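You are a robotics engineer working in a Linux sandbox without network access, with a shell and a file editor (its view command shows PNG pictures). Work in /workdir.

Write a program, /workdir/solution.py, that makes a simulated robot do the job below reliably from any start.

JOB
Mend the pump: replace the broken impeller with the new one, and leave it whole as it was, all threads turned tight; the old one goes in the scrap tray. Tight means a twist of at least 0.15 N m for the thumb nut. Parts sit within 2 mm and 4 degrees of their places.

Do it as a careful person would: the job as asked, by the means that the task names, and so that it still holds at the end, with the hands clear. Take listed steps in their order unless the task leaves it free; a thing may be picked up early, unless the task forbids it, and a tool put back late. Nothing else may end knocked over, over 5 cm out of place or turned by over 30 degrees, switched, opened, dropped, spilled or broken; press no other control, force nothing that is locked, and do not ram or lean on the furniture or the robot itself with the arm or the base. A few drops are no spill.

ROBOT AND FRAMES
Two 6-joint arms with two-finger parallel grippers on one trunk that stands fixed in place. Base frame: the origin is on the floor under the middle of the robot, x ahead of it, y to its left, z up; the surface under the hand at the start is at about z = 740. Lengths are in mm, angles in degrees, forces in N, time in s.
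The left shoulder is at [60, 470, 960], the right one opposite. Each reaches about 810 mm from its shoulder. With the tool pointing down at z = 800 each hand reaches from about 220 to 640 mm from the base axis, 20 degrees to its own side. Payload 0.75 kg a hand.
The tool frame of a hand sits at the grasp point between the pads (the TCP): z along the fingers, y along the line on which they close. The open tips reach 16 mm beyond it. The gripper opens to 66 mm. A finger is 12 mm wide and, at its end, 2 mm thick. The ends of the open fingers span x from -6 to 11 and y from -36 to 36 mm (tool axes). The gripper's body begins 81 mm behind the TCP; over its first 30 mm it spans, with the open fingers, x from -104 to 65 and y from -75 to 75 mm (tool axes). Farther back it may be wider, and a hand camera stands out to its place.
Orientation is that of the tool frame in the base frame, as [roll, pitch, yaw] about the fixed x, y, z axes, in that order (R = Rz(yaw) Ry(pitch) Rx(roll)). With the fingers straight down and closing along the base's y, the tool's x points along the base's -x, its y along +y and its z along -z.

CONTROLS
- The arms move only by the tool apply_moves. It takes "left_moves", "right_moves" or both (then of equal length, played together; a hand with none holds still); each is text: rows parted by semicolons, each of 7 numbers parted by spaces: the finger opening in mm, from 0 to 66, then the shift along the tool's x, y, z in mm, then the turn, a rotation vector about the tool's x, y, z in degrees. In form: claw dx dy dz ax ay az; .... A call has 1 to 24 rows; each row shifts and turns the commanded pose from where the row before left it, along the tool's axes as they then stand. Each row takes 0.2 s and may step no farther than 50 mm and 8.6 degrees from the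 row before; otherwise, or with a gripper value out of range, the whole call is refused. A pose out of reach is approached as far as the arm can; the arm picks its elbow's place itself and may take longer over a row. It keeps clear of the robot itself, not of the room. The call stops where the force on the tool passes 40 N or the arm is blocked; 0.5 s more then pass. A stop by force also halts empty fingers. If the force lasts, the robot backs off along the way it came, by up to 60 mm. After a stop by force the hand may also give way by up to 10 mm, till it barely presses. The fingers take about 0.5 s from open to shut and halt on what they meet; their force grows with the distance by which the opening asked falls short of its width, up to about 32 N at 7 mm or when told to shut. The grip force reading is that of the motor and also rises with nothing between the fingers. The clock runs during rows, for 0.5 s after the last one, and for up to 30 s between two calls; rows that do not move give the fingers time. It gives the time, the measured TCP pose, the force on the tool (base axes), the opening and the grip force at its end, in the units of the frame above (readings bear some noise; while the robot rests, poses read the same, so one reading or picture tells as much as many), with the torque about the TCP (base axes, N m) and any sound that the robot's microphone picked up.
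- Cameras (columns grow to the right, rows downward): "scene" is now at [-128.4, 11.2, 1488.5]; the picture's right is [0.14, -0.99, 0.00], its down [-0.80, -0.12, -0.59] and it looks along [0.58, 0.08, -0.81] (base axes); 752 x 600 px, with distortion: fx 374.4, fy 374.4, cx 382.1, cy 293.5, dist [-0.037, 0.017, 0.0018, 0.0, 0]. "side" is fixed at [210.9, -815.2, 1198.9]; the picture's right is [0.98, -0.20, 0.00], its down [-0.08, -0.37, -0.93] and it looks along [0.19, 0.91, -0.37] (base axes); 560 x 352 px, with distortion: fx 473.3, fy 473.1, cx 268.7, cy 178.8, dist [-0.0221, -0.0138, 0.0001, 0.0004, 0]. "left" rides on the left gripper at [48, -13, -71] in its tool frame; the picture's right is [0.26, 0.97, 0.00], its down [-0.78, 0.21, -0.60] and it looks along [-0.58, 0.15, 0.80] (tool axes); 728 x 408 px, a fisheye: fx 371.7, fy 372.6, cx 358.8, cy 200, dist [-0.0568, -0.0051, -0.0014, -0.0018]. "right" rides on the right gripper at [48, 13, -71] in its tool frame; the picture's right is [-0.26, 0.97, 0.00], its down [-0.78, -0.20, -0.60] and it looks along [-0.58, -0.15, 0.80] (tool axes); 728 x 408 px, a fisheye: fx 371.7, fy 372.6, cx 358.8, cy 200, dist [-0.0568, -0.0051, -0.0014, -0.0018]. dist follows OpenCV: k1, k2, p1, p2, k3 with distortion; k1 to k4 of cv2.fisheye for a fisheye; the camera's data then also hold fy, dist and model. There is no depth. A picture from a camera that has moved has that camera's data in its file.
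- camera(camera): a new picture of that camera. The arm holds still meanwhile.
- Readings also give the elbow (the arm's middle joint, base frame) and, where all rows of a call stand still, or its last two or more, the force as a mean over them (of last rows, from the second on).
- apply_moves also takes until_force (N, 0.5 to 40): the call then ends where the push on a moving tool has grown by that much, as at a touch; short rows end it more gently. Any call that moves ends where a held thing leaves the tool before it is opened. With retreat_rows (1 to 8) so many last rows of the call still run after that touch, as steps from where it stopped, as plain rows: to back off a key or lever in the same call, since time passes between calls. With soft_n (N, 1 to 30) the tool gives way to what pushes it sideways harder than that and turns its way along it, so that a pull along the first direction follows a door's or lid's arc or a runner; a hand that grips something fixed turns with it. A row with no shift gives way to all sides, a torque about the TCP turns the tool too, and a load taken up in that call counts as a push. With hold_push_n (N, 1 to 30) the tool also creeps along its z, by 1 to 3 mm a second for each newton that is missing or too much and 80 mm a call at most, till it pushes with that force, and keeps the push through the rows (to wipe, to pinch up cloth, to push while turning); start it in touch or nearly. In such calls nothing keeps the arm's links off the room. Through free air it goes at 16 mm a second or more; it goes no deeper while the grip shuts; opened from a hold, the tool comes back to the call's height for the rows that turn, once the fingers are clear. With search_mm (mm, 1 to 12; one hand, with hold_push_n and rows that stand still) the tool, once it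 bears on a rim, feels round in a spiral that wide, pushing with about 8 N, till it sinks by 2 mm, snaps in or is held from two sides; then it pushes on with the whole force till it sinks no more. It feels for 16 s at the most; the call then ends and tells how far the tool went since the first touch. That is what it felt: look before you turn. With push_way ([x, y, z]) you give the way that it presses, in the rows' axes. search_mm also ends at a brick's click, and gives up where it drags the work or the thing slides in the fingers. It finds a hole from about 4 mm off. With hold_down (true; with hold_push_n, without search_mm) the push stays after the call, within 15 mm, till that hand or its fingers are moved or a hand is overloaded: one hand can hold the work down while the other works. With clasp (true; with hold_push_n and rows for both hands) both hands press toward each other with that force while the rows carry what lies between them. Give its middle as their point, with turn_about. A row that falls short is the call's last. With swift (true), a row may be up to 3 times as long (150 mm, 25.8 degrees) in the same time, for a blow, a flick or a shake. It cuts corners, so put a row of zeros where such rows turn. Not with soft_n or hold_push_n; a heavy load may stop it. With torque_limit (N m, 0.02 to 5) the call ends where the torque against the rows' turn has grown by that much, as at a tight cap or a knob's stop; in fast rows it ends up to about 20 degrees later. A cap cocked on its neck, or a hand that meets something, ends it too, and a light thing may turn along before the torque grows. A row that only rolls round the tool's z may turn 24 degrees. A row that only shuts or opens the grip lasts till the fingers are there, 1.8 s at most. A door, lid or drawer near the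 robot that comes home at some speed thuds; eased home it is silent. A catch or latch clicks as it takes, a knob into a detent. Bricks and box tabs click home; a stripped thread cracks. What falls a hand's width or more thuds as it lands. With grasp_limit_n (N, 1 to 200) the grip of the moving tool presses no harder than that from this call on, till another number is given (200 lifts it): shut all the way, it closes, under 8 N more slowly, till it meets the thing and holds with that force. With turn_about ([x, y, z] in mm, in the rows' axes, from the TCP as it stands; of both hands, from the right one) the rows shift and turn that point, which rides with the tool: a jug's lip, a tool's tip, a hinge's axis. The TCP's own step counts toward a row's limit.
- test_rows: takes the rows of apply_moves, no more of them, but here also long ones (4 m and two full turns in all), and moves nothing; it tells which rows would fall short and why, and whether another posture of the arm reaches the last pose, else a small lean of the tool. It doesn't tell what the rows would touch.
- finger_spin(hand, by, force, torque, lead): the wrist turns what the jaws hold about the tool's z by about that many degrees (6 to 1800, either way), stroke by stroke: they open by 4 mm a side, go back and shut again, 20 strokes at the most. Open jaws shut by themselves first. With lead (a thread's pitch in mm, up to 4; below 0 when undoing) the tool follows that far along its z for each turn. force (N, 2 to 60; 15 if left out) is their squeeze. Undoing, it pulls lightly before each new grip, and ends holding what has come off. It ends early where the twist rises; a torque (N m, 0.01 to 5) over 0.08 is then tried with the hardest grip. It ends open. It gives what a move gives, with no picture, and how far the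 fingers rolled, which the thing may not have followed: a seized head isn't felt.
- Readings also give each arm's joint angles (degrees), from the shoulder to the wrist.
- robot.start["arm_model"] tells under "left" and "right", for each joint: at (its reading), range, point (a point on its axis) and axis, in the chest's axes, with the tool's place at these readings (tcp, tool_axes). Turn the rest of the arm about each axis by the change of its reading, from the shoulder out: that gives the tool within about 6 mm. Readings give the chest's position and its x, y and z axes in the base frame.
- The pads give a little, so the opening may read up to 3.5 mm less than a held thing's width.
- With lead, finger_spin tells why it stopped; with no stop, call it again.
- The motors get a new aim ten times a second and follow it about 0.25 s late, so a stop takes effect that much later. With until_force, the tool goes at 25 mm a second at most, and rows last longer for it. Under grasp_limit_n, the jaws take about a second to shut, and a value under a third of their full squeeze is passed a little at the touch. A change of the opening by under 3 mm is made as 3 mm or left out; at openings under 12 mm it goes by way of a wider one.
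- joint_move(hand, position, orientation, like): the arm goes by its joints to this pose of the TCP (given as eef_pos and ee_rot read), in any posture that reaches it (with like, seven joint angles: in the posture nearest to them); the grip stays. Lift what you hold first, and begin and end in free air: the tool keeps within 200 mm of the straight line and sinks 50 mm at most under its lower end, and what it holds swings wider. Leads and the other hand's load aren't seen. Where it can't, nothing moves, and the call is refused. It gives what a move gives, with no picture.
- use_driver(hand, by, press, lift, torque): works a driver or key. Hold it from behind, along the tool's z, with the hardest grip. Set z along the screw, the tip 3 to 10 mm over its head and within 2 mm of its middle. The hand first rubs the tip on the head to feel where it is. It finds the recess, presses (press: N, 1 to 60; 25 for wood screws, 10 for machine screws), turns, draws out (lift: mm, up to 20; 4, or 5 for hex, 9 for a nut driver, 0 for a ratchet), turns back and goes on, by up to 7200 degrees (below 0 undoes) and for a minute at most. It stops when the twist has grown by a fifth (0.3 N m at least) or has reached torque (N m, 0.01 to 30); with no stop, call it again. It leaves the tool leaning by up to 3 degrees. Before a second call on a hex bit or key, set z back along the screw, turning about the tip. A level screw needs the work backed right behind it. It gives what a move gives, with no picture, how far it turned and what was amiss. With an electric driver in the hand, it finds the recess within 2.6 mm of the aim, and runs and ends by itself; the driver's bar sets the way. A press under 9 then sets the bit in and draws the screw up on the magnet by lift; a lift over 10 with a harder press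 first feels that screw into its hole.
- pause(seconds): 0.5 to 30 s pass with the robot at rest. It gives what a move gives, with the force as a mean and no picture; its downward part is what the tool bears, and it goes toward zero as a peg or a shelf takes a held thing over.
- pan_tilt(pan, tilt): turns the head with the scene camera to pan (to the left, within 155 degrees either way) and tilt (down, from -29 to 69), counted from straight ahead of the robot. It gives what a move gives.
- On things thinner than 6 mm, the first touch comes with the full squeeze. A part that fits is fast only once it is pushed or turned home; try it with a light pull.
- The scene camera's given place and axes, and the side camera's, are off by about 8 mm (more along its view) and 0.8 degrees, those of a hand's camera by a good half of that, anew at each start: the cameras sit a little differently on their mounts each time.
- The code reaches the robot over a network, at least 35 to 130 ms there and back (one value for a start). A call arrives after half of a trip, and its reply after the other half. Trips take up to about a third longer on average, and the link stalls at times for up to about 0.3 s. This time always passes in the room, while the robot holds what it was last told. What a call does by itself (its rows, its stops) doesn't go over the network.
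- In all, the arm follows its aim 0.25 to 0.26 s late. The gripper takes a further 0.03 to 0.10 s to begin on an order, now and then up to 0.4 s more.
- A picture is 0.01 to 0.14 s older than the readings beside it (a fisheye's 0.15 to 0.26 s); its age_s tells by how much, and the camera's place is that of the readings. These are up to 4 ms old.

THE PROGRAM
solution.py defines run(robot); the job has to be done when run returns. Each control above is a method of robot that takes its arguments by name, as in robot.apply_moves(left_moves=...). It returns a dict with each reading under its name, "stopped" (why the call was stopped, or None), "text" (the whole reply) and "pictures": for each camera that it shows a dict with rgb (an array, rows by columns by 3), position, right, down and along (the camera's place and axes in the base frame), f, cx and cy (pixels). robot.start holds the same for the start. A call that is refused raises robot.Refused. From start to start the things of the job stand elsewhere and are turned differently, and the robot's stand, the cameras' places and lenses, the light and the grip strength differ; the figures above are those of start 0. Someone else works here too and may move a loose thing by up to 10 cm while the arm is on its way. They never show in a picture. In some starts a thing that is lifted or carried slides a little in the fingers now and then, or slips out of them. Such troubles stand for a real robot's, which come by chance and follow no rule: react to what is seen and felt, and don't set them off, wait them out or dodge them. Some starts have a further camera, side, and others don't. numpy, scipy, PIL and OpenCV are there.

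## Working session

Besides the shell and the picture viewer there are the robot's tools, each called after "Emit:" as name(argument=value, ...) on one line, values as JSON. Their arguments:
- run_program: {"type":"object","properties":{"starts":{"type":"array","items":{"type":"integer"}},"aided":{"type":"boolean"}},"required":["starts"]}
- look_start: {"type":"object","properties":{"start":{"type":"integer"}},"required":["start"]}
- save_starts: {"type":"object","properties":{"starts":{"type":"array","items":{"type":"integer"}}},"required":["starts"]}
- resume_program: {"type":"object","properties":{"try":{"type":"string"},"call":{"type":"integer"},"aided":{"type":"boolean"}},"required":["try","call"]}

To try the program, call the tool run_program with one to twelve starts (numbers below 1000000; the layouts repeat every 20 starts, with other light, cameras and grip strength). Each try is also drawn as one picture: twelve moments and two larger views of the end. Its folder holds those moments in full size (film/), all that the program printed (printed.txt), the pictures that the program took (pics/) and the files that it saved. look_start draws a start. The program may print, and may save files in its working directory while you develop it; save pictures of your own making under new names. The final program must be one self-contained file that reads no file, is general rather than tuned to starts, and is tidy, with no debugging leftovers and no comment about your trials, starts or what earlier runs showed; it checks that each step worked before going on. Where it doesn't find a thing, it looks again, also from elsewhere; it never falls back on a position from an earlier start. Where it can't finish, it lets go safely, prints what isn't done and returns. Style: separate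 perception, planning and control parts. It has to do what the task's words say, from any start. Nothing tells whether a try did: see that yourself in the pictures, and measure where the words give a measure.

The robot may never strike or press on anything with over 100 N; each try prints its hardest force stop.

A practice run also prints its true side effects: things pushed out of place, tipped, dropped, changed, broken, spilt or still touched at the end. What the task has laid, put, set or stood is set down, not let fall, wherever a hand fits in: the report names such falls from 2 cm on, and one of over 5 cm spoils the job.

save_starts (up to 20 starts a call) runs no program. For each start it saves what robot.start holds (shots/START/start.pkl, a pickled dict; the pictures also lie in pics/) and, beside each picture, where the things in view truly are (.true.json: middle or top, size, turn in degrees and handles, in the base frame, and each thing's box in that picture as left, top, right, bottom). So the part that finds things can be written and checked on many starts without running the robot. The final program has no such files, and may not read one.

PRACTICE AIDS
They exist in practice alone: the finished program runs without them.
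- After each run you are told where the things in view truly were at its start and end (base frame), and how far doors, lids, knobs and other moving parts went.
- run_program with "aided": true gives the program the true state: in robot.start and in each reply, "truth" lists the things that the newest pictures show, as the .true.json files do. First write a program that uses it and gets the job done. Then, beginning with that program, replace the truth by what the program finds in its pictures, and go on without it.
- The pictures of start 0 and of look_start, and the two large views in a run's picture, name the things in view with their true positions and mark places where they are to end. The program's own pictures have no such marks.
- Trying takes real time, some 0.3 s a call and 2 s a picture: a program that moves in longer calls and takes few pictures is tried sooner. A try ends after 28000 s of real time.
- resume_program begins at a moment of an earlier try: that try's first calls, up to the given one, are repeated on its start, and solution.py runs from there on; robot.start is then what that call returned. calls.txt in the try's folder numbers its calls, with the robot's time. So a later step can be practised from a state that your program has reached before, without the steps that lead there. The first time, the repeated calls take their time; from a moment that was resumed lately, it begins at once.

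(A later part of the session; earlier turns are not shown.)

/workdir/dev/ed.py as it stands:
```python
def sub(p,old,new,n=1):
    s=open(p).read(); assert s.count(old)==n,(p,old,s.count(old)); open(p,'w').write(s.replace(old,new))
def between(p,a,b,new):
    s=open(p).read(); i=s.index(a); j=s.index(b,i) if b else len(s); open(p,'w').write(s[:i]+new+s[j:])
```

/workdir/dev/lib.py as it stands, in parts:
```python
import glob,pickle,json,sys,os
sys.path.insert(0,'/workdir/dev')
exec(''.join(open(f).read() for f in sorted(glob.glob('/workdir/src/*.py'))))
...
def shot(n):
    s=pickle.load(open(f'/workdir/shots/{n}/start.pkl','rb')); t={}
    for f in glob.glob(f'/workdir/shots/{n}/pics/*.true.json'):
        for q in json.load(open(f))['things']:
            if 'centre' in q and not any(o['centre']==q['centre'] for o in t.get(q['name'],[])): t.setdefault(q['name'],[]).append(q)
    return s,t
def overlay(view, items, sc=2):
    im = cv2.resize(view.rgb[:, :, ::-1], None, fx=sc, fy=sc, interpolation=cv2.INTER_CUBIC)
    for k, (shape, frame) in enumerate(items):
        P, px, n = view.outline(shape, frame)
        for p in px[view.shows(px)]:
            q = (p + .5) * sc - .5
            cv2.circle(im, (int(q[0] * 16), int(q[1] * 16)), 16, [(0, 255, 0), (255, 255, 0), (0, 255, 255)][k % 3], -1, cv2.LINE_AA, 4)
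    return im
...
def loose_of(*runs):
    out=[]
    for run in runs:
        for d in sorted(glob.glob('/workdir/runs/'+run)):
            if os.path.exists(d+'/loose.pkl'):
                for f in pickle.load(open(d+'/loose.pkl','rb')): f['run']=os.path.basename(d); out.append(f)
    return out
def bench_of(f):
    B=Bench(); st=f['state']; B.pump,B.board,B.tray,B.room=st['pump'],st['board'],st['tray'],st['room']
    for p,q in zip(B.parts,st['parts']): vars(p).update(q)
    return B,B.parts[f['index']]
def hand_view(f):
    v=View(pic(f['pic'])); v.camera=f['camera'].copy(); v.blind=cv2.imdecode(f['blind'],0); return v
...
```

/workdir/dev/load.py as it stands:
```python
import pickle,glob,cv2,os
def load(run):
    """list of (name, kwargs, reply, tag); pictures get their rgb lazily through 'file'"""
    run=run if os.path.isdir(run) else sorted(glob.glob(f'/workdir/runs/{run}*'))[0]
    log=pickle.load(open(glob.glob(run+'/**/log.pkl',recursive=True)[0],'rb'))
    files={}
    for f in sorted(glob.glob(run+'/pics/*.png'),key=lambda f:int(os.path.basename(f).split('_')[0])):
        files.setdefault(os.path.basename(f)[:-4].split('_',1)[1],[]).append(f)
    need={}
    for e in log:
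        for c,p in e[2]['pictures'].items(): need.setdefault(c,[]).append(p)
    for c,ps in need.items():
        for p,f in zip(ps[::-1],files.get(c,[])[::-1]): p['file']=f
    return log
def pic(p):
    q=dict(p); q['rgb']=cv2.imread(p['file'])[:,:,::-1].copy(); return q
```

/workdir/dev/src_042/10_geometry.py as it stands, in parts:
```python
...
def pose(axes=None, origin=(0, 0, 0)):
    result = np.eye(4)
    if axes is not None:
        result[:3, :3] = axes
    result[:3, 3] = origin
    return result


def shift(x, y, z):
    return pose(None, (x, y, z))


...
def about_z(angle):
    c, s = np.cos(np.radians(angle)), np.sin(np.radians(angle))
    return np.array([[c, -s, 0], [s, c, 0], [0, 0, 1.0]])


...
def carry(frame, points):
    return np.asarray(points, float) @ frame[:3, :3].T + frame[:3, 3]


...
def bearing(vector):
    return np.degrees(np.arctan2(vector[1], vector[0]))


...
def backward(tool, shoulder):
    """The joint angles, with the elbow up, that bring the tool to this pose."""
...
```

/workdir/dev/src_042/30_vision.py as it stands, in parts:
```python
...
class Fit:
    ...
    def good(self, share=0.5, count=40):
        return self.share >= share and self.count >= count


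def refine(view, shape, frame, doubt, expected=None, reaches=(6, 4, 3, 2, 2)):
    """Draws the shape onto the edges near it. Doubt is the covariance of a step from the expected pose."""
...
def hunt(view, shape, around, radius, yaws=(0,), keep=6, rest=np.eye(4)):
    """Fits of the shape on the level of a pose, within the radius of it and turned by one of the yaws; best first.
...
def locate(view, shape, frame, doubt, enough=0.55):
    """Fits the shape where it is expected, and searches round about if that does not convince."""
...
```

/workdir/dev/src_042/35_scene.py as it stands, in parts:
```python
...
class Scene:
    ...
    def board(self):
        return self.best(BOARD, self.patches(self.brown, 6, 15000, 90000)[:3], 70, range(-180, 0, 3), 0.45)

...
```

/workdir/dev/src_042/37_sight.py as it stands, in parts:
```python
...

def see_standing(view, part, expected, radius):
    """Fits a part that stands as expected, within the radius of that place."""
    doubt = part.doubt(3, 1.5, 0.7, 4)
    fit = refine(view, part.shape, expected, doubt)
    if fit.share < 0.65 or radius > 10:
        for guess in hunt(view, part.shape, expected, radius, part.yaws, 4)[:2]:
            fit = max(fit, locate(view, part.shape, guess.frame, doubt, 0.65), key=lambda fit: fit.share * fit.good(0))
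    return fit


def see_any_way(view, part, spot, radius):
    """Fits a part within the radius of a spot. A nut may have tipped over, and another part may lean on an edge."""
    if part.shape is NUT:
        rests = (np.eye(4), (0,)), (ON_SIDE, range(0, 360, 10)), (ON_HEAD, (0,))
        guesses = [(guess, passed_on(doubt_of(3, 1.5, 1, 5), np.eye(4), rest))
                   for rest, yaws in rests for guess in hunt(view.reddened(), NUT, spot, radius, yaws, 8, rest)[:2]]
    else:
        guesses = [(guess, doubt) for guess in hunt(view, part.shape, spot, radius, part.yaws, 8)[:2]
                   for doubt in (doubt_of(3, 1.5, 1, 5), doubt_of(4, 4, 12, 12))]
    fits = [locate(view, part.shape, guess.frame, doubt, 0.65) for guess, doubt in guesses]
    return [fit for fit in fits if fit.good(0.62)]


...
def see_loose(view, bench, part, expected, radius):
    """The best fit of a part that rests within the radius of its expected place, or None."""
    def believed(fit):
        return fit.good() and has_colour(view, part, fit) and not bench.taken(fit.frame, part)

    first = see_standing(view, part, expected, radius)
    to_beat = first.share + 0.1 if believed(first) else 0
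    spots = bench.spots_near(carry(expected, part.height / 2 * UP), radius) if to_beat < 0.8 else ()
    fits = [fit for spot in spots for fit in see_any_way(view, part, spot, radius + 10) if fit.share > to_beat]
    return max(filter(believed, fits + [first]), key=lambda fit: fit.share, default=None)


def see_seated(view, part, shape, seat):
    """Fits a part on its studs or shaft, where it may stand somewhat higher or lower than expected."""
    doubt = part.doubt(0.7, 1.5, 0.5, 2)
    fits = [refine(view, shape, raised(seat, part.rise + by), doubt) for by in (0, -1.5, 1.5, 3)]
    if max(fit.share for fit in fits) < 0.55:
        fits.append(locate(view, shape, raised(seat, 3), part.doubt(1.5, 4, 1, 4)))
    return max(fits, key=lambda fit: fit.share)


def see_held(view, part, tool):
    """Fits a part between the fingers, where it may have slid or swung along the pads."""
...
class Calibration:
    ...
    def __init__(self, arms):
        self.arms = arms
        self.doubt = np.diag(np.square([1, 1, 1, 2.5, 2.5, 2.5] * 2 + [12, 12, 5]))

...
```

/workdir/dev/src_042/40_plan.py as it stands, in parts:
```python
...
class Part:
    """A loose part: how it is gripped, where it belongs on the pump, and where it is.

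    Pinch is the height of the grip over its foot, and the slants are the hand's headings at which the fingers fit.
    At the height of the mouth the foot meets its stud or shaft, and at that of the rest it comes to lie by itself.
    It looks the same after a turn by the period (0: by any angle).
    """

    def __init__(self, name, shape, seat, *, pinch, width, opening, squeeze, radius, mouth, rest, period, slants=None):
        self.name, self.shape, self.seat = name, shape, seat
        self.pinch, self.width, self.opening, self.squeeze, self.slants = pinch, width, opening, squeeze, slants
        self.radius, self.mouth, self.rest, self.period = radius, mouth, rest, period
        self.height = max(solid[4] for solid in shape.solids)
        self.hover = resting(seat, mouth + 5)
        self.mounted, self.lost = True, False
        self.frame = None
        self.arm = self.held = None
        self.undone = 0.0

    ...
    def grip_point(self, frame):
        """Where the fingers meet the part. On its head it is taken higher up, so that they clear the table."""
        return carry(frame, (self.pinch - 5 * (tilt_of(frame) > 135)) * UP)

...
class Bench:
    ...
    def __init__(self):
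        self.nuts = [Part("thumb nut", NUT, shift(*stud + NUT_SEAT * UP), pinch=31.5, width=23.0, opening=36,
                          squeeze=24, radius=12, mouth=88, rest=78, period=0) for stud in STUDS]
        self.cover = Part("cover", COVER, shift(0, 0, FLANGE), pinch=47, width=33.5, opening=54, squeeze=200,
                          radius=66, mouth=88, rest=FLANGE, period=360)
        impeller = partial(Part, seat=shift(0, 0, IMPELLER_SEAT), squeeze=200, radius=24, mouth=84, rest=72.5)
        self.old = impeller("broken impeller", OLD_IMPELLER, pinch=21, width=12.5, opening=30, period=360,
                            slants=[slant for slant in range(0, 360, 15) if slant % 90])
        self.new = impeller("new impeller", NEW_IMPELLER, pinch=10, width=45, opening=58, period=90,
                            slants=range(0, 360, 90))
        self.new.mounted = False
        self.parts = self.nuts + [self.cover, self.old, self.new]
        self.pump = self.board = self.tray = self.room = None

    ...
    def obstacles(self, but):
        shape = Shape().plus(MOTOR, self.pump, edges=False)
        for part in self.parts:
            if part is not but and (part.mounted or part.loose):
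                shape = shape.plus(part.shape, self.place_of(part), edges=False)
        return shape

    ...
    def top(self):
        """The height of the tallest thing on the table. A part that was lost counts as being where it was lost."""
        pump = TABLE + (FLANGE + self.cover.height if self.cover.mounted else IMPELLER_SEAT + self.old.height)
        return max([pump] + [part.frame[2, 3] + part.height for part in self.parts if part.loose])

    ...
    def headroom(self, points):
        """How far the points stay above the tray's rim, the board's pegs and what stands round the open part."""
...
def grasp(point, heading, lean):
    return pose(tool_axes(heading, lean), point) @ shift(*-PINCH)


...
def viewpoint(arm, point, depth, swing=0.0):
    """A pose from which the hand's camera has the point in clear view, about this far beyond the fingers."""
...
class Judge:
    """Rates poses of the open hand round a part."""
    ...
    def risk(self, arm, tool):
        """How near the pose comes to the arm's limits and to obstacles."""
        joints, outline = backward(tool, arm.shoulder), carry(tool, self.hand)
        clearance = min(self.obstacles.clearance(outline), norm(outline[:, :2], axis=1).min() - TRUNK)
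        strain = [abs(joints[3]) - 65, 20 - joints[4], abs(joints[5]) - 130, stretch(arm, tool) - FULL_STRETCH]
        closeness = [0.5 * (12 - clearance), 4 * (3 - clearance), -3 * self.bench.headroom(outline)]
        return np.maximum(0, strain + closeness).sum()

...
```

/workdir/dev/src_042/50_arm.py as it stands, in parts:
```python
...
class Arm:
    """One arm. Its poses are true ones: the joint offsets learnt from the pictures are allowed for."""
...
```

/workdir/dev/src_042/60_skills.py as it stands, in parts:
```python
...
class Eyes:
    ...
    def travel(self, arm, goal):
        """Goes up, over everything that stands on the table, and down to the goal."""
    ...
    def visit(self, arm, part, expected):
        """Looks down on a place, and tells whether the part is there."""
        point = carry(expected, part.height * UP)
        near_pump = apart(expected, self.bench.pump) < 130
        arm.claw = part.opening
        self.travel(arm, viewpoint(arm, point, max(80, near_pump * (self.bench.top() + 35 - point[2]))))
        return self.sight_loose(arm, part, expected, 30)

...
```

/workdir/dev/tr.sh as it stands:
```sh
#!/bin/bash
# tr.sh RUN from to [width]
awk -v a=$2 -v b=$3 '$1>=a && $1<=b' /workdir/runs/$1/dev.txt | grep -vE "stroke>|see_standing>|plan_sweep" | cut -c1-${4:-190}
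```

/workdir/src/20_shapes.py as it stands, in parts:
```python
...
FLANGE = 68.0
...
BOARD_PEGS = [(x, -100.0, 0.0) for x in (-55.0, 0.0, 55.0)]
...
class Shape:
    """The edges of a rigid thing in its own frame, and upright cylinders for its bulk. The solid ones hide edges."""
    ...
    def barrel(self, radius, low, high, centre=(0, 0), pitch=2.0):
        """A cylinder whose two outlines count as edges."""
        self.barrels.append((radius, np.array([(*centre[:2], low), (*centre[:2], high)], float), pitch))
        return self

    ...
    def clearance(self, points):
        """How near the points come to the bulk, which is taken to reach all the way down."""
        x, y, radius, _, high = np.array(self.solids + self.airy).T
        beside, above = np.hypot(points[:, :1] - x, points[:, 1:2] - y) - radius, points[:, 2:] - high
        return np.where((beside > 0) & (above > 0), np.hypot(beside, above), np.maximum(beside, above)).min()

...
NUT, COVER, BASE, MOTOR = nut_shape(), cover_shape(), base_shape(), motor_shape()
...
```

```bash
cd /workdir && cat > /tmp/ed4.py <<'E'
import sys; sys.path.insert(0,'/workdir/dev')
from ed import *
P='/workdir/src/37_sight.py'
sub(P,'''def see_standing(''','''def likeliest(fits, expected):
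    """The best of the fits. One that is turned about as expected has a small lead."""
    return max(fits, key=lambda fit: fit.good(0) * (fit.share + 0.06 * (fit.frame[:3, 0] @ expected[:3, 0] > 0.7)))


def with_twins(view, part, shape, fit):
    """The fit, and others at the turns after which the part looks nearly the same."""
    doubt = part.doubt(1, 1, 1, 2)
    return [fit] + [refine(view, shape, fit.frame @ pose(about_z(angle)), doubt) for angle in part.twins]


def see_standing(''')
between(P,'''    fit = refine(view, part.shape, expected, doubt)
    if fit.share < 0.65 or radius > 10:''','def see_any_way(','''    fits = [refine(view, part.shape, expected, doubt)]
    if fits[0].share < 0.65 or radius > 10:
        guesses = hunt(view, part.shape, expected, radius, part.yaws, 4)[:2]
        fits += [locate(view, part.shape, guess.frame, doubt, 0.65) for guess in guesses]
    return likeliest(fits, expected)


''')
sub(P,'''    return max(filter(believed, fits + [first]), key=lambda fit: fit.share, default=None)
''','''    best = max(filter(believed, fits + [first]), key=lambda fit: fit.share, default=None)
    return best and likeliest(with_twins(view, part, part.shape, best), expected)
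''')
sub(P,'''    return max(fits, key=lambda fit: fit.share)


def see_held''','''    return likeliest(with_twins(view, part, shape, max(fits, key=lambda fit: fit.share)), seat)


def see_held''')
P='/workdir/src/40_plan.py'
sub(P,'''    It looks the same after a turn by the period (0: by any angle).
''','''    It looks the same after a turn by the period (0: by any angle), and nearly so after a turn by one of the twins.
''')
sub(P,'''    def __init__(self, name, shape, seat, *, pinch, width, opening, squeeze, radius, mouth, rest, period, slants=None):
''','''    def __init__(self, name, shape, seat, *, pinch, width, opening, squeeze, radius, mouth, rest, period,
                 twins=(), slants=None):
''')
sub(P,"self.radius, self.mouth, self.rest, self.period = radius, mouth, rest, period","self.radius, self.mouth, self.rest, self.period, self.twins = radius, mouth, rest, period, twins")
sub(P,"radius=66, mouth=88, rest=FLANGE, period=360)","radius=66, mouth=88, rest=FLANGE, period=360, twins=(-130, -115, 115, 130))")
sub('/workdir/src/60_skills.py',"        self.travel(arm, viewpoint(arm, point, max(80, near_pump * (self.bench.top() + 35 - point[2]))))\n","        depth = max(80, 2 * part.radius, near_pump * (self.bench.top() + 35 - point[2]))\n        self.travel(arm, viewpoint(arm, point, depth))\n")
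E
python3 /tmp/ed4.py; cat /tmp/r2.txt; awk '/FAKE pump/,0' runs/042_start78/dev.txt | grep -v "settle>\|grip>" | cut -c1-200 | head -24; echo; awk '/SLIP broken/,0' runs/042_start60/dev.txt | grep -v "settle>\|grip>" | cut -c1-200 | head -14; echo;  awk '/SLIP new/,0' runs/042_start79/dev.txt | grep -v "settle>\|grip>" | cut -c1-200 | head -16
```

```text
 371  472  ## FAKE pump
 371  472  ## BEGIN nut
 371  472  remove ===== thumb nut
 375  477   survey> pump (449.0 35.4 740.0 y-81.9 t0.0) board (393.8 286.7 740.0 y-89.9 t0.0) true [399, 286, 749] y-90 t0 tray (326.9 -150.7 740.0 y-94.9 t0.0) true [328, -151, 755] y-95 t0
 379  483   see_pump> 0.52/215 d [-42.8 -64.6   3.5   0.3   1.1   5.2] (378.9 68.6 743.5 y-76.7 t1.1) true [386, 67, 784] y-104 t0
 379  483   forget_pump>
 384  489   see_pump> 0.46/235 d [-2.3 -0.7 -1.7  0.2  0.3 -5.2] (376.8 67.4 738.3 y-82.0 t0.4) true [386, 67, 784] y-104 t0
 384  489   forget_pump>
 384  489  recover ***** the thumb nut is not on the pump
 389  497  remove ===== thumb nut
 392  500   survey> pump (376.2 66.5 740.0 y-81.9 t0.0) board (393.9 286.7 740.0 y-89.9 t0.0) true [399, 286, 749] y-90 t0 tray (326.7 -150.8 740.0 y-94.9 t0.0) true [328, -151, 755] y-95 t0
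 395  506   see_pump> 0.68/132 d [-1.   1.2 -0.2  0.2 -0.4 -2.6] (377.2 67.6 739.8 y-84.6 t0.5) true [386, 67, 784] y-104 t0
 400  511   see_pump> 0.65/142 d [ 0.1  0.7  0.1  0.1 -0.3 -1.3] (377.0 68.0 740.1 y-84.6 t0.3) true [386, 67, 784] y-104 t0
 400  511  recover ***** the thumb nut is not on the pump
 405  517  remove ===== thumb nut
 408  522   survey> pump (376.4 68.4 740.0 y-84.0 t0.0) board (393.9 286.7 740.0 y-89.9 t0.0) true [399, 286, 749] y-90 t0 tray (326.9 -150.8 740.0 y-94.9 t0.0) true [328, -151, 755] y-95 t0
 411  527   see_pump> 0.64/140 d [ 0.6  0.7 -0.2  0.1 -0.4 -0.3] (377.2 67.9 739.8 y-84.3 t0.4) true [386, 67, 784] y-104 t0
 416  531   see_pump> 0.67/159 d [ 0.7  0.  -0.1  0.1 -0.3 -0.1] (376.6 67.9 739.9 y-84.1 t0.3) true [386, 67, 784] y-104 t0
 416  531  recover ***** the thumb nut is not on the pump
 421  538  remove ===== thumb nut
 424  542   survey> pump (376.4 68.6 740.0 y-84.1 t0.0) board (393.9 286.7 740.0 y-89.9 t0.0) true [399, 286, 749] y-90 t0 tray (326.8 -150.7 740.0 y-94.9 t0.0) true [328, -151, 755] y-95 t0
 427  548   see_pump> 0.68/142 d [ 0.6  0.3 -0.2  0.  -0.3  0. ] (376.7 68.0 739.8 y-84.1 t0.3) true [386, 67, 784] y-104 t0
 432  552   see_pump> 0.66/148 d [ 0.7 -0.1 -0.3 -0.  -0.3 -0.5] (376.4 68.0 739.7 y-84.5 t0.3) true [386, 67, 784] y-104 t0
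 432  552  recover ***** the thumb nut is not on the pump

 479  712   ## SLIP broken impeller (335.8 3.0 853.3 y-74.3 t0.6)
 480  715  recover ***** the held thing left the tool
 485  722   find_lost broken impeller
 490  730    see_standing> 0.55/223 d [ 3.8 -7.3 -0.7  0.   0.  76.2] (331.7 -1.1 811.8 y1.9 t0.0) true [330, 4, 830] y-75 t25
 490  730    sight_loose> True broken impeller at (337.7 4.5 812.5 y-74.4 t0.0) -> (331.7 -1.1 811.8 y1.9 t0.0) true [330, 4, 830] y-75 t25
 490  730  scrap =====
 493  738   survey> pump (337.7 4.5 740.0 y-74.4 t0.0) board (379.1 226.4 740.0 y-90.7 t0.0) true [379, 227, 749] y-91 t0 tray (514.6 -222.3 740.0 y-101.6 t0.0) true [509, -222, 755] y-102 t0
 497  744   see_standing> 0.45/227 d [   7.3    5.9    1.8   -0.6    0.1 -155. ] (338.8 5.0 813.7 y-153.2 t0.4) true [330, 4, 830] y-75 t25
 497  744   sight_loose> False broken impeller at (331.7 -1.1 811.8 y1.9 t0.0) -> (331.7 -1.1 811.8 y1.9 t0.0) true [330, 4, 830] y-75 t25
 497  744   search broken impeller
 513  772    see_standing> 0.20/206 d [  -8.9   17.7    0.2   -0.1   -0.1 -152.9] (382.8 16.6 754.7 y-152.9 t0.1) true [330, 4, 830] y-75 t25
 513  772    sight_loose> False broken impeller at (391.7 -1.1 754.5 y0.0 t0.0) -> (331.7 -1.1 811.8 y1.9 t0.0) true [330, 4, 830] y-75 t25
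 519  788    see_standing> 0.28/232 d [ 19.1 -12.1   0.    0.1  -0.1   8.1] (380.9 38.7 754.5 y8.1 t0.2) true [330, 4, 830] y-75 t25
 519  788    sight_loose> False broken impeller at (361.7 50.8 754.5 y0.0 t0.0) -> (331.7 -1.1 811.8 y1.9 t0.0) true [330, 4, 830] y-75 t25

 526  713    ## SLIP new impeller (327.1 61.4 857.2 y-24.5 t0.6)
 527  715  recover ***** the held thing left the tool
 532  721   find_lost new impeller
 536  725    see_standing> 0.19/290 d [-9.  -3.1  0.8  0.1  0.3 59.1] (320.0 27.1 813.3 y-9.2 t0.3) true [323, 112, 752] y-133 t171
 536  725    sight_loose> False new impeller at (326.2 19.9 812.5 y-68.3 t0.0) -> (327.3 37.4 856.5 y-24.4 t0.6) true [323, 112, 752] y-133 t171
 539  730    see_standing> 0.18/289 d [-11.3  -3.9  -0.4  -0.1  -0.1  73.4] (318.4 28.9 823.6 y5.2 t0.1) true [323, 112, 752] y-133 t171
 539  730    sight_loose> False new impeller at (326.2 19.9 824.0 y-68.3 t0.0) -> (327.3 37.4 856.5 y-24.4 t0.6) true [323, 112, 752] y-133 t171
 539  730    search new impeller
 545  741     see_standing> 0.24/288 d [-3.6  0.4 -0.7 -0.1  0.2 84.5] (318.8 110.9 739.3 y117.3 t0.2) true [323, 112, 752] y-133 t171
 545  741     sight_loose> False new impeller at (322.0 112.5 740.0 y32.7 t0.0) -> (327.3 37.4 856.5 y-24.4 t0.6) true [323, 112, 752] y-133 t171
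 549  752     see_standing> 0.20/290 d [-4.8 14.1  0.2 -0.1 -0.  14.7] (445.5 108.0 740.2 y17.1 t0.1) true [323, 112, 752] y-133 t171
 549  752     sight_loose> False new impeller at (450.9 94.2 740.0 y2.4 t0.0) -> (327.3 37.4 856.5 y-24.4 t0.6) true [323, 112, 752] y-133 t171
 561  772     see_standing> 0.17/289 d [ 5.1 -0.  -0.   0.  -0.1 35.1] (286.3 -112.6 740.0 y98.1 t0.1) true [323, 112, 752] y-133 t171
 561  772     sight_loose> False new impeller at (283.9 -117.1 740.0 y63.0 t0.0) -> (327.3 37.4 856.5 y-24.4 t0.6) true [323, 112, 752] y-133 t171
 569  786     see_standing> 0.29/293 d [-20.3   4.8  -0.4   0.    0.1  70.8] (367.0 42.2 754.1 y70.8 t0.1) true [323, 112, 752] y-133 t171
 569  786     sight_loose> False new impeller at (387.3 37.4 754.5 y0.0 t0.0) -> (327.3 37.4 856.5 y-24.4 t0.6) true [323, 112, 752] y-133 t171
```

```bash
cd /workdir && cat /tmp/r2.txt; awk '/SLIP/{n++} n>=2' runs/042_start66/dev.txt | grep -v "settle>\|grip>\|see_standing" | cut -c1-200 | head -12; echo; awk '/BEGIN mount transit2/,/RESULT mount transit2/' runs/042_start73/dev.txt | grep -v "grip>\|see_\|height_of\|sight_both" | cut -c1-200 | head -50; echo; awk '/## tipped/,0' runs/042_start73/dev.txt | grep -v "settle>\|see_standing" | cut -c1-220 | head -24
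```

```text
 277  383    ## SLIP thumb nut (357.2 111.7 887.9 y-55.6 t0.8)
 278  386  recover ***** the held thing left the tool
 283  394   find_lost thumb nut
 287  397    sight_loose> False thumb nut at (335.8 105.8 818.0 y-72.0 t0.0) -> (332.7 106.9 889.9 y-55.7 t0.7) true [419, 84, 831] y-72 t0
 289  404    sight_loose> False thumb nut at (335.8 105.8 828.0 y-72.0 t0.0) -> (332.7 106.9 889.9 y-55.7 t0.7) true [419, 84, 831] y-72 t0
 289  404    search thumb nut
 296  418     sight_loose> True thumb nut at (340.6 209.7 746.0 y0.0 t0.0) -> (328.8 223.6 747.5 y-38.1 t80.7) true [339, 214, 757] y-119 t81
 296  418  mount ===== thumb nut
 301  430   sight_loose> True thumb nut at (328.8 223.6 747.5 y-38.1 t80.7) -> (328.0 223.8 748.3 y-38.1 t80.7) true [339, 214, 757] y-119 t81
 301  430   take thumb nut left h-38 l24 c42.7 r42.7
 301  430  recover ***** the thumb nut lies where no hand can safely take it
 306  438  mount ===== thumb nut

 164  233  ## BEGIN mount transit2
 164  233  mount ===== thumb nut
 167  239   sight_loose> True thumb nut at (519.4 206.7 745.4 y-108.0 t0.0) -> (518.1 205.9 745.0 y-108.0 t0.0) true [513, 211, 764] y71 t0
 167  239   take thumb nut left h-30 l0 c0.0 r0.0
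 171  244    settle> n1 [-0.4 -0.6  0.5] reach 532
 173  245    sight_loose> True thumb nut at (518.1 205.9 745.0 y-108.0 t0.0) -> (518.5 206.5 745.0 y-108.0 t0.0) true [513, 211, 764] y71 t0
 176  251    settle> n1 [-0.8 -0.6  0.2] reach 530
 182  258   take> True p [516.7 207.1 818.1] F [ 0.  -0.7 -4.4] tw -0.07 gap 22.4
 182  258   dock thumb nut lean -0
 184  262    ## SLIP thumb nut (453.2 132.8 885.0 y-108.1 t1.5)
 185  265    !! None heard: thud
 185  265  recover ***** the held thing left the tool
 190  272   find_lost thumb nut
 194  276    sight_loose> False thumb nut at (432.0 105.0 818.0 y-122.4 t0.0) -> (437.9 117.3 886.5 y-107.7 t1.6) true [460, 150, 751] y-84 t81
 197  283    sight_loose> False thumb nut at (432.0 105.0 828.0 y-122.4 t0.0) -> (437.9 117.3 886.5 y-107.7 t1.6) true [460, 150, 751] y-84 t81
 197  283    search thumb nut
 203  296     sight_loose> True thumb nut at (453.8 144.4 740.0 y0.0 t0.0) -> (482.4 148.3 747.5 y-169.9 t80.7) true [460, 150, 751] y-84 t81
 203  296  mount ===== thumb nut
 206  310   sight_loose> True thumb nut at (482.4 148.3 747.5 y-169.9 t80.7) -> (482.4 149.1 747.5 y-169.9 t80.7) true [460, 150, 751] y-84 t81
 206  310   take thumb nut left h10 l-24 c3.4 r3.3
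 211  318    settle> n1 [-1.2 -0.8 -0. ] reach 569
 213  319    sight_loose> True thumb nut at (482.4 149.1 747.5 y-169.9 t80.7) -> (484.2 148.6 745.9 y-169.9 t80.5) true [460, 150, 751] y-84 t81
 243  352  recover ***** the left hand does not get to its place
 245  354   !! stopped in row 1 (left hand): the force on the tool passed its limit a
 245  354  recover ***** the left arm stopped: stopped in row 1 (left hand): the force on the tool passed its limit at 40 N (the readings are from after the stop); the commanded pose is now the measur
 250  361  mount ===== thumb nut
 255  370   sight_loose> True thumb nut at (484.2 148.6 745.9 y-169.9 t80.5) -> (503.4 163.0 747.8 y-166.7 t80.8) true [481, 163, 751] y-77 t81
 255  370   take thumb nut left h13 l-24 c8.2 r0.0
 260  386    settle> n1 [-0.4 -0.3 -0.6] reach 578
 262  388    sight_loose> True thumb nut at (503.4 163.0 747.8 y-166.7 t80.8) -> (505.5 161.8 750.1 y-166.7 t81.2) true [481, 163, 751] y-77 t81
 292  423  recover ***** the left hand does not get to its place
 297  428  mount ===== thumb nut
 302  436   sight_loose> True thumb nut at (505.5 161.8 750.1 y-166.7 t81.2) -> (505.2 158.7 749.1 y-169.8 t81.5) true [483, 160, 751] y-85 t81
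 302  436   take thumb nut left h10 l-12 c22.6 r7.6
 308  452    settle> n1 [-2.2 -0.5 -1.1] reach 553
 310  454    sight_loose> True thumb nut at (505.2 158.7 749.1 y-169.8 t81.5) -> (505.8 157.7 750.3 y-169.8 t81.7) true [483, 160, 751] y-85 t81
 313  457    settle> n1 [-0.6 -0.7 -0.1] reach 554
 319  464   take> True p [473.8 152.1 796.3] F [-0.6 -0.3 -4.1] tw 0.04 gap 22.4
 319  464   set_down thumb nut (393.6 203.8 755.0 y-1.0 t81.0)
 327  481    let_go p [426.6 204.1 760.2] F [-3.4  1.9  7.9] tw 0.07 gap 22.4
 332  486    sight_loose> True thumb nut at (394.3 203.9 755.0 y-2.7 t80.6) -> (395.2 204.1 755.6 y-2.8 t80.9) true [410, 207, 757] y85 t81
 337  496   sight_loose> True thumb nut at (395.2 204.1 755.6 y-2.8 t80.9) -> (396.4 203.6 751.1 y-2.8 t80.9) true [410, 207, 757] y85 t81
 337  496   take thumb nut left h-0 l-30 c0.0 r0.0
 343  505    settle> n1 [-0.7  0.  -0.2] reach 543
 345  506    sight_loose> True thumb nut at (396.4 203.6 751.1 y-2.8 t80.9) -> (397.7 202.3 751.3 y-2.8 t81.0) true [410, 207, 757] y85 t81
 357  523    settle> n4 [ 0.4 -0.3 -0.2] reach 545
 363  531   take> True p [435.3 199.4 800.8] F [ 3.6 -1.3 -4.5] tw 0.05 gap 22.4
 363  531   set_down thumb nut (458.2 213.8 746.9 y-99.8 t5.8)
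 371  546    let_go p [461.  207.8 779.4] F [-6.8  0.7  6.8] tw 0.08 gap 22.4
 376  550    sight_loose> True thumb nut at (463.8 211.2 746.9 y-100.3 t0.0) -> (465.0 216.7 744.4 y-100.3 t0.0) true [460, 216, 764] y-49 t0

 847 1161  ## tipped ('pump mot', [419, 60, 784], 0) ('pump cov', [429, 52, 835], 0) ('new impe', [511, 317, 757], 0) ('thumb nu', [465, 35, 831], 0) ('thumb nu', [164, -257, 11], 81) ('thumb nu', [377, 30, 831], 0)
 847 1161  ## BEGIN mount side
 847 1161  mount ===== thumb nut
 851 1167   sight_loose> False thumb nut at (307.9 -42.0 739.4 y-140.3 t0.0) -> (307.9 -42.0 739.4 y-140.3 t0.0) true [377, 30, 831] y-120 t0
 851 1167   search thumb nut
 859 1183    sight_loose> False thumb nut at (541.3 35.6 740.0 y0.0 t0.0) -> (307.9 -42.0 739.4 y-140.3 t0.0) true [465, 35, 831] y-120 t0
 874 1204    sight_loose> False thumb nut at (307.9 -42.0 740.0 y0.0 t0.0) -> (307.9 -42.0 739.4 y-140.3 t0.0) true [377, 30, 831] y-120 t0
 879 1213    sight_loose> False thumb nut at (367.9 -42.0 740.0 y0.0 t0.0) -> (307.9 -42.0 739.4 y-140.3 t0.0) true [377, 30, 831] y-120 t0
 885 1233    sight_loose> False thumb nut at (337.9 10.0 740.0 y0.0 t0.0) -> (307.9 -42.0 739.4 y-140.3 t0.0) true [377, 30, 831] y-120 t0
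 889 1245    sight_loose> False thumb nut at (277.9 10.0 740.0 y0.0 t0.0) -> (307.9 -42.0 739.4 y-140.3 t0.0) true [377, 30, 831] y-120 t0
 895 1259    sight_loose> False thumb nut at (247.9 -42.0 740.0 y0.0 t0.0) -> (307.9 -42.0 739.4 y-140.3 t0.0) true [377, 30, 831] y-120 t0
 900 1269    sight_loose> False thumb nut at (277.9 -93.9 740.0 y0.0 t0.0) -> (307.9 -42.0 739.4 y-140.3 t0.0) true [377, 30, 831] y-120 t0
 905 1279    sight_loose> False thumb nut at (337.9 -93.9 740.0 y0.0 t0.0) -> (307.9 -42.0 739.4 y-140.3 t0.0) true [377, 30, 831] y-120 t0
 910 1299    sight_loose> False thumb nut at (427.9 -42.0 740.0 y0.0 t0.0) -> (307.9 -42.0 739.4 y-140.3 t0.0) true [465, 35, 831] y-120 t0
 915 1323    sight_loose> False thumb nut at (367.9 62.0 754.5 y0.0 t0.0) -> (307.9 -42.0 739.4 y-140.3 t0.0) true [377, 30, 831] y-120 t0
 919 1337    sight_loose> False thumb nut at (307.9 78.0 740.0 y0.0 t0.0) -> (307.9 -42.0 739.4 y-140.3 t0.0) true [377, 30, 831] y-120 t0
 923 1347    sight_loose> False thumb nut at (247.9 62.0 740.0 y0.0 t0.0) -> (307.9 -42.0 739.4 y-140.3 t0.0) true [377, 30, 831] y-120 t0
 929 1362    sight_loose> False thumb nut at (247.9 -145.9 740.0 y0.0 t0.0) -> (307.9 -42.0 739.4 y-140.3 t0.0) true [164, -257, 11] y-81 t81
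 934 1375    sight_loose> False thumb nut at (307.9 -162.0 740.0 y0.0 t0.0) -> (307.9 -42.0 739.4 y-140.3 t0.0) true [164, -257, 11] y-81 t81
 939 1386    sight_loose> False thumb nut at (367.9 -145.9 744.0 y0.0 t0.0) -> (307.9 -42.0 739.4 y-140.3 t0.0) true [377, 30, 831] y-120 t0
 944 1402    sight_loose> False thumb nut at (411.8 -102.0 744.0 y0.0 t0.0) -> (307.9 -42.0 739.4 y-140.3 t0.0) true [377, 30, 831] y-120 t0
 944 1402  recover ***** the thumb nut is nowhere to be seen
 946 1417   grip> p [ 329.3  402.3 1017.3] F [ 0.4 -1.1  0.8] tw -0.07 gap 46.4
 948 1419   grip> p [ 403.5 -104.6  849.3] F [1.1 2.1 1.3] tw 0.04 gap 46.2
```

```bash
cd /workdir && cat dev/calls.py | head -20; python3 dev/calls.py 042_start73 left 213 226 | cut -c1-200; python3 dev/calls.py 042_start73 left 262 275 | cut -c1-200; ps aux | grep replay | head -3
```

```text
import sys; sys.path.insert(0,'/workdir/dev')
from lib import *
np.set_printoptions(precision=1)
log=load(sys.argv[1]); side=sys.argv[2]
for i in range(int(sys.argv[3]),int(sys.argv[4])+1):
    n,k,r,_=log[i]
    if 'time' not in r: print(i,n,r.get('refused','')); continue
    rows=np.array([[float(x) for x in q.split()] for q in k[side+'_moves'].split(';')]) if side+'_moves' in k else None
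    print(i,n[:5],'%.1f'%r['time'],np.array(r[side+'_eef_pos']),'F',np.array(r[side+'_force']),'g',r[side+'_finger_gap'],'j',np.array(r[side+'_joint angles'])[[0,1,3,4,5,6]],'' if rows is None else 'rows %d %s'%(len(rows),rows[:,1:].sum(0)),[l[:50] for l in r['text'].split('\n') if 'heard' in l] or '',(r['stopped'] or '')[:30])
213 camera 
214 apply 320.4 [475.4 183.8 796.4] F [ 1.9 -1.  -4.9] g 35.9 j [30.2 58.8 47.8 11.1 94.9 38.4] rows 4 [-20.3  26.3 -40.1  -0.2  -3.5   0.7]  
215 joint 321.3 [454.2 153.7 781. ] F [ 1.7 -0.3  2. ] g 35.9 j [33.2 59.9 49.1 14.  92.2 40.7]   
216 joint 322.2 [454.9 154.5 766.7] F [-5.6  5.9 10.9] g 35.7 j [33.  61.2 49.2 14.3 90.6 40.5]   
217 apply 323.6 [473.6 184.4 788. ] F [ 0.4 -0.4 -4.9] g 35.9 j [30.5 59.4 48.2 10.6 94.2 38. ] rows 4 [-10.4  27.1 -55.9  -0.5  -3.5   0.9]  
218 joint 324.5 [452.1 151.9 773.8] F [-2.7  1.6  2.5] g 35.9 j [33.7 60.9 48.5 13.7 92.1 40.7]   
219 joint 325.4 [452.8 151.1 768.7] F [-10.4   9.2  21.4] g 34.8 j [33.5 61.5 48.4 14.3 91.5 40.3]   
220 apply 326.9 [479.8 185.  785.4] F [12.  -7.9 -3.4] g 35.9 j [30.1 59.8 47.7 10.4 93.1 38. ] rows 4 [-14.2  29.2 -57.3  -0.1  -3.9   0.3]  
221 joint 327.8 [455.3 154.8 766.8] F [-3.1  3.9  4.3] g 35.7 j [33.3 61.6 48.3 13.5 91.4 40.6]   
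222 joint 328.7 [460.4 156.3 760.5] F [-5.4  4.2 18.9] g 35.3 j [32.6 62.2 48.3 14.1 90.  40.2]   
223 apply 330.4 [470.2 180.8 781.9] F [ 0.7 -0.3 -4. ] g 35.9 j [31.1 60.  48.4 10.4 93.6 38.4] rows 5 [ -3.5  26.  -59.9  -1.   -2.9   1.2]  
224 joint 331.3 [452.2 153.9 768.3] F [-1.3  2.4  4.3] g 35.7 j [33.6 61.3 48.7 13.3 91.7 40.6]   
225 joint 332.2 [456.7 155.4 765.6] F [-4.8 10.7 27.7] g 35.0 j [33.  61.6 48.6 14.  90.9 40.2]   
226 apply 333.8 [472.6 179.5 783.8] F [ 8.7 -5.6 -3.9] g 35.9 j [31.1 59.6 48.6 10.2 92.9 38.2] rows 5 [ -8.5  25.1 -61.4  -0.   -3.8   0.8]  
262 camera 
263 apply 389.7 [496.1 195.3 800.4] F [ 0.5 -0.3 -4.2] g 35.5 j [27.9 61.7 41.1 11.2 98.2 40.6] rows 4 [-19.6  25.2 -43.9  -0.1  -3.5   0.6]  
264 joint 390.6 [474.9 164.3 784.9] F [ 1.2 -1.3  2.3] g 35.5 j [31.  62.4 43.1 14.2 95.3 42.8]   
265 joint 391.4 [474.5 164.  766.3] F [-5.9  4.8  9.7] g 35.7 j [31.  64.2 43.2 14.3 93.5 42.8]   
266 apply 393.2 [496.7 197.7 797.9] F [ 4.1 -1.6 -4.5] g 35.5 j [27.6 61.7 41.7 11.4 97.7 40.1] rows 5 [-10.8  28.5 -61.1   0.   -3.5   1. ]  
267 joint 394.1 [474.4 165.  780.5] F [-5.7  2.8  1.9] g 35.5 j [30.9 62.9 43.1 14.3 95.2 42.1]   
268 joint 395.0 [475.2 164.4 766.3] F [-2.   2.3 10.3] g 35.9 j [30.8 64.2 43.2 14.5 93.4 42.4]   
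269 apply 396.7 [497.3 196.3 797.6] F [12.3 -6.2 -4. ] g 35.5 j [27.7 61.6 41.9 11.3 97.2 39.7] rows 5 [-10.1  28.1 -61.3  -0.2  -3.6   0.6]  
270 joint 397.6 [475.4 164.7 780.2] F [ 1.1 -1.4  1.5] g 35.5 j [30.9 62.5 43.8 14.1 94.2 42.1]   
271 joint 398.5 [475.3 164.4 766.4] F [-4.5  3.  12.2] g 35.9 j [30.9 63.8 44.  14.3 92.8 42.1]   
272 apply 400.4 [499.1 198.  796.9] F [12.2 -6.4 -3.3] g 35.5 j [27.5 61.7 41.7 11.1 97.1 39.7] rows 5 [-10.1  27.9 -61.4  -0.2  -3.3   0.5]  
273 joint 401.3 [475.3 165.3 777.9] F [ 1.4 -1.1  1.9] g 35.5 j [30.8 62.7 43.8 14.3 94.1 41.8]   
274 joint 402.1 [474.6 165.4 766.3] F [-12.9   8.6  16.1] g 36.3 j [30.7 64.1 43.6 14.7 93.3 42.1]   
275 apply 403.8 [496.4 198.7 788.5] F [ 0.6  0.1 -4.2] g 35.5 j [27.7 62.3 42.3 11.  96.6 39.6] rows 5 [-10.7  27.1 -61.3  -0.3  -3.8   0.6]  
agent    11268  0.0  0.0   4320  2656 ?        S    23:39   0:00 grep replay
```

```bash
cd /workdir && pkill -f "for s in 60"; pkill -f replay.py; sleep 1; pkill -f replay.py; sleep 1; pkill -f replay.py; sleep 1; pkill -f replay.py; (python3 dev/replay.py 042_start60 500 &) ; python3 dev/replay.py 042_start66 310; cat > /tmp/v.py <<'E'
import sys,types; sys.path.insert(0,'/workdir/dev')
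from lib import *
f=loose_of('042_start66')[-1]; B,p=bench_of(f); p.frame=f['frame']; s,t=shot(6); rb=types.SimpleNamespace(start=s); arms=[Arm(rb,'left'),Arm(rb,'right')]
J=Judge(B,p,3); pt=p.grip_point(p.frame); k=bearing(p.frame[:,2]); print(pt,k,B.board[:3,3],[carry(B.board,g)[:2] for g in BOARD_PEGS])
for l in (-30,-12,0,12,24,36):
    T=grasp(pt,k,l); o=carry(T,J.hand); print(l,backward(T,arms[0].shoulder),'clear %.1f'%J.obstacles.clearance(o),'head %.1f'%B.headroom(o),'risk %.1f'%J.risk(arms[0],T))
v=hand_view(f); im=overlay(v,[(NUT,p.frame)]+[(Shape().barrel(1.5,6,26,pitch=4),B.board@shift(*g)) for g in BOARD_PEGS],2); cv2.imwrite('view/m.jpg',im)
E
python3 /tmp/v.py
```

```text
042_start60 500 45
042_start66 310 44
[352.29 204.33 754.08] -38.55164080489474 [456.53 286.96 740.  ] [array([356.61, 342.11]), array([356.53, 287.11]), array([356.45, 232.11])]
-30 [-41.49  59.03  68.34  -1.48  82.6   -2.35] clear -17.1 head -23.5 risk 165.5
-12 [-41.89  47.16  86.97  -0.82  57.86  -2.83] clear -9.3 head -26.4 risk 139.3
0 [-42.26  40.9   98.35   0.    40.75  -3.71] clear 3.5 head -28.1 risk 88.6
12 [-42.72  36.44 108.83   2.24  22.78  -6.14] clear 8.9 head -29.5 risk 90.2
24 [-43.28  34.38 118.18  28.72   4.   -32.98] clear 33.2 head -8.1 risk 40.4
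36 [-43.94  35.53 125.96 -10.49 -17.64   5.64] clear 59.6 head -9.8 risk 67.1
```

View /workdir/view/m.jpg

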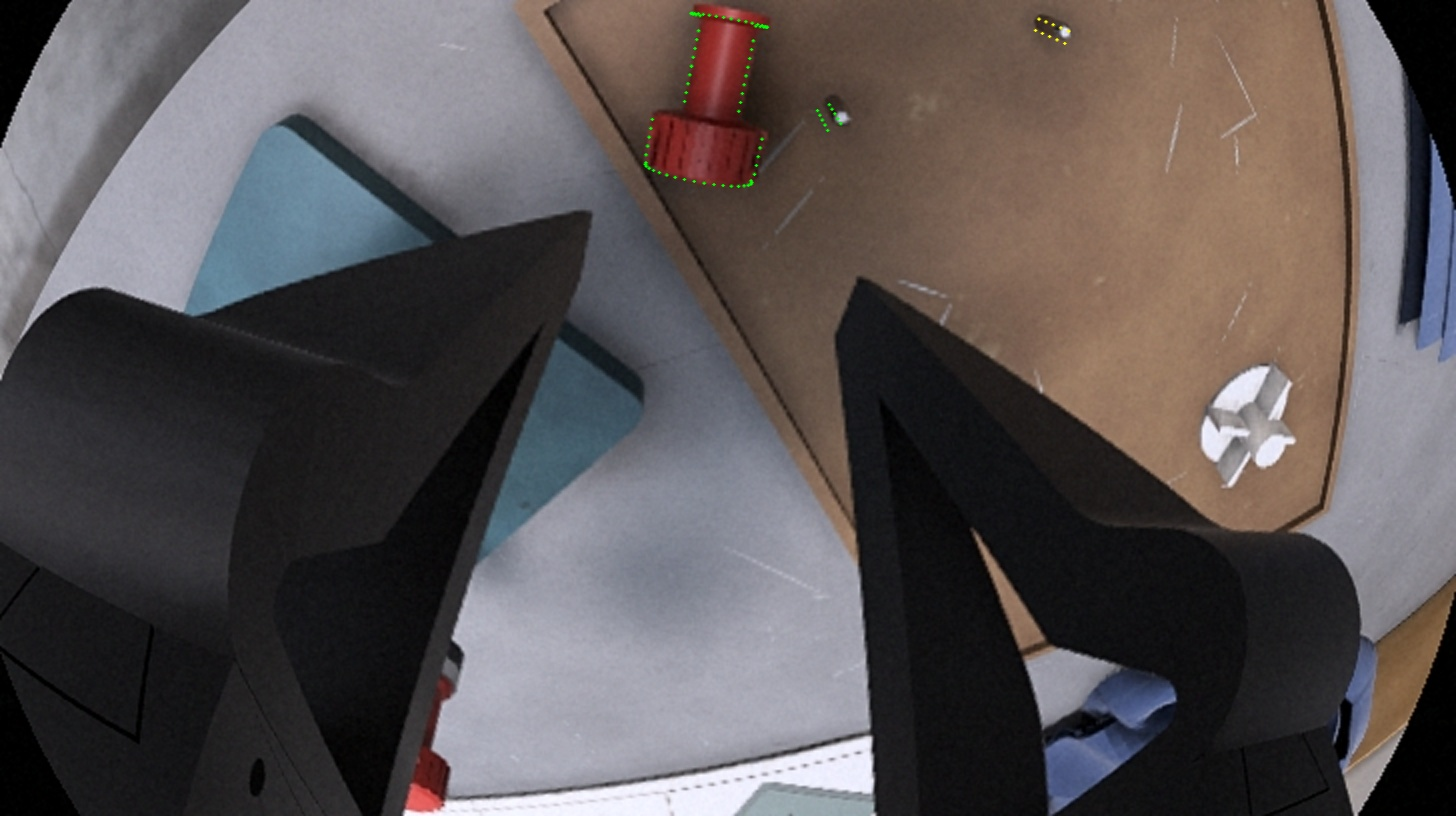

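```bash
cd /workdir && dev/tr.sh 042_start68 418 470 200 | grep -v "settle>\|grip>"; grep -n "survey>" runs/042_start77/dev.txt | sed 's/pump.*tray/tray/' | cut -c1-120 | awk '{k=$9$10} k!=p{print} {p=k}'; grep -n "tipped\|BEGIN\|!!" runs/042_start77/dev.txt | cut -c1-100
```

```text
 419  587    !! None heard: pop
 422  589    see_held> 0.71/131 d [ 0.   0.1 -0.6  0.1  0.1 -0. ] (328.0 -41.6 853.8 y-100.5 t0.4) true [328, -41, 864] y-100 t1
 422  589   take> True p [328.7 -40.4 875. ] F [-0.6 -0.1 -4.3] tw 0.04 gap 12.4
 423  592   ## FAKE tray
 426  594   see_held> 0.73/131 d [-0.1  0.1 -0.2 -0.2 -0.   0.3] (395.3 -303.8 876.5 y-138.9 t0.2) true [398, -303, 888] y-139 t0
 426  594   sight_tray> True (414.8 -301.9 740.0 y-90.3 t0.0) true [386, -234, 755] y-87 t0
 426  594   set_down broken impeller (414.8 -301.9 744.0 y0.0 t0.0)
 430  598    see_held> 0.79/132 d [ 0.1 -0.1  0.2 -0.4  0.1  0.1] (415.2 -300.5 774.2 y-139.3 t0.6) true [418, -300, 785] y-139 t0
 432  600    !! stopped in row 3 (right hand): the force on the tool passed its limit 
 432  600  recover ***** the right arm stopped: stopped in row 3 (right hand): the force on the tool passed its limit at 40 N (the readings are from after the stop); the commanded pose is now the meas
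 436  605   set_down broken impeller (504.0 -180.0 740.0 y0.0 t0.0)
 441  611    see_held> 0.85/131 d [ 0.8 -0.   0.   0.  -2.  -0.3] (507.3 -179.5 778.4 y-132.2 t1.4) true [508, -179, 788] y-132 t2
 443  614    let_go p [ 509.8 -174.8  761.9] F [5.  3.  7.6] tw 0.01 gap 12.4
 448  619    sight_loose> True broken impeller at (509.1 -175.4 740.0 y-132.0 t0.0) -> (510.6 -177.6 740.5 y-131.6 t0.0) true [511, -177, 751] y-131 t0
 448  619  scrap =====
 453  625   survey> pump (330.0 -41.7 740.0 y-100.3 t0.0) board (400.9 185.8 740.0 y-90.6 t0.0) true [400, 190, 749] y-90 t0 tray (389.2 -234.9 740.0 y-88.1 t0.0) true [389, -233, 755] y-87 t0
 457  630   sight_loose> True broken impeller at (510.6 -177.6 740.5 y-131.6 t0.0) -> (510.7 -177.7 740.1 y-131.6 t0.0) true [511, -177, 751] y-131 t0
 457  630   take broken impeller right h33 l0 c0.0 r0.0
 463  637    sight_loose> True broken impeller at (510.7 -177.7 740.1 y-131.6 t0.0) -> (510.6 -177.5 740.7 y-131.6 t0.0) true [511, -177, 751] y-131 t0
2:   6    7  survey> tray (452.5 -228.7 740.0 y-85.8 t0.0) true [434, -238, 755] y-85 t0
19:  44   47   survey> tray (440.1 -240.2 740.0 y-85.9 t0.0) true [434, -238, 755] y-85 t0
78: 166  218   survey> tray (438.7 -239.8 740.0 y-86.5 t0.0) true [434, -238, 755] y-85 t0
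122: 245  303   survey> tray (439.9 -240.1 740.0 y-85.8 t0.0) true [434, -238, 755] y-85 t0
141: 276  339   survey> tray (439.7 -240.1 740.0 y-85.9 t0.0) true [434, -238, 755] y-85 t0
479: 917 1090   survey> tray (444.9 -242.0 740.0 y-87.2 t0.0) true [440, -240, 755] y-87 t0
1:   0    0  ## BEGIN prepare
17:  42   46  ## BEGIN remove transit
69: 148  199    !! None heard: thud
80: 166  218  ## BEGIN mount transit
120: 242  299  ## BEGIN remove lift
158: 309  375  ## BEGIN mount lift
202: 382  445  ## BEGIN remove side
237: 454  530  ## tipped ('pump mot', [355, -41, 784], 0) ('pump cov', [366, -36, 835], 0) ('new imp
238: 454  530  ## BEGIN mount side
301: 577  671  ## BEGIN remove hover
320: 610  708  ## BEGIN mount hover
352: 658  758  ## BEGIN remove head
401: 766  891  ## tipped ('pump mot', [355, -41, 784], 0) ('pump cov', [366, -37, 835], 0) ('new imp
402: 766  891  ## BEGIN mount head
477: 914 1086  ## BEGIN remove transit2
496: 947 1123  ## BEGIN mount transit2
510: 971 1151    !! None heard: thud
```

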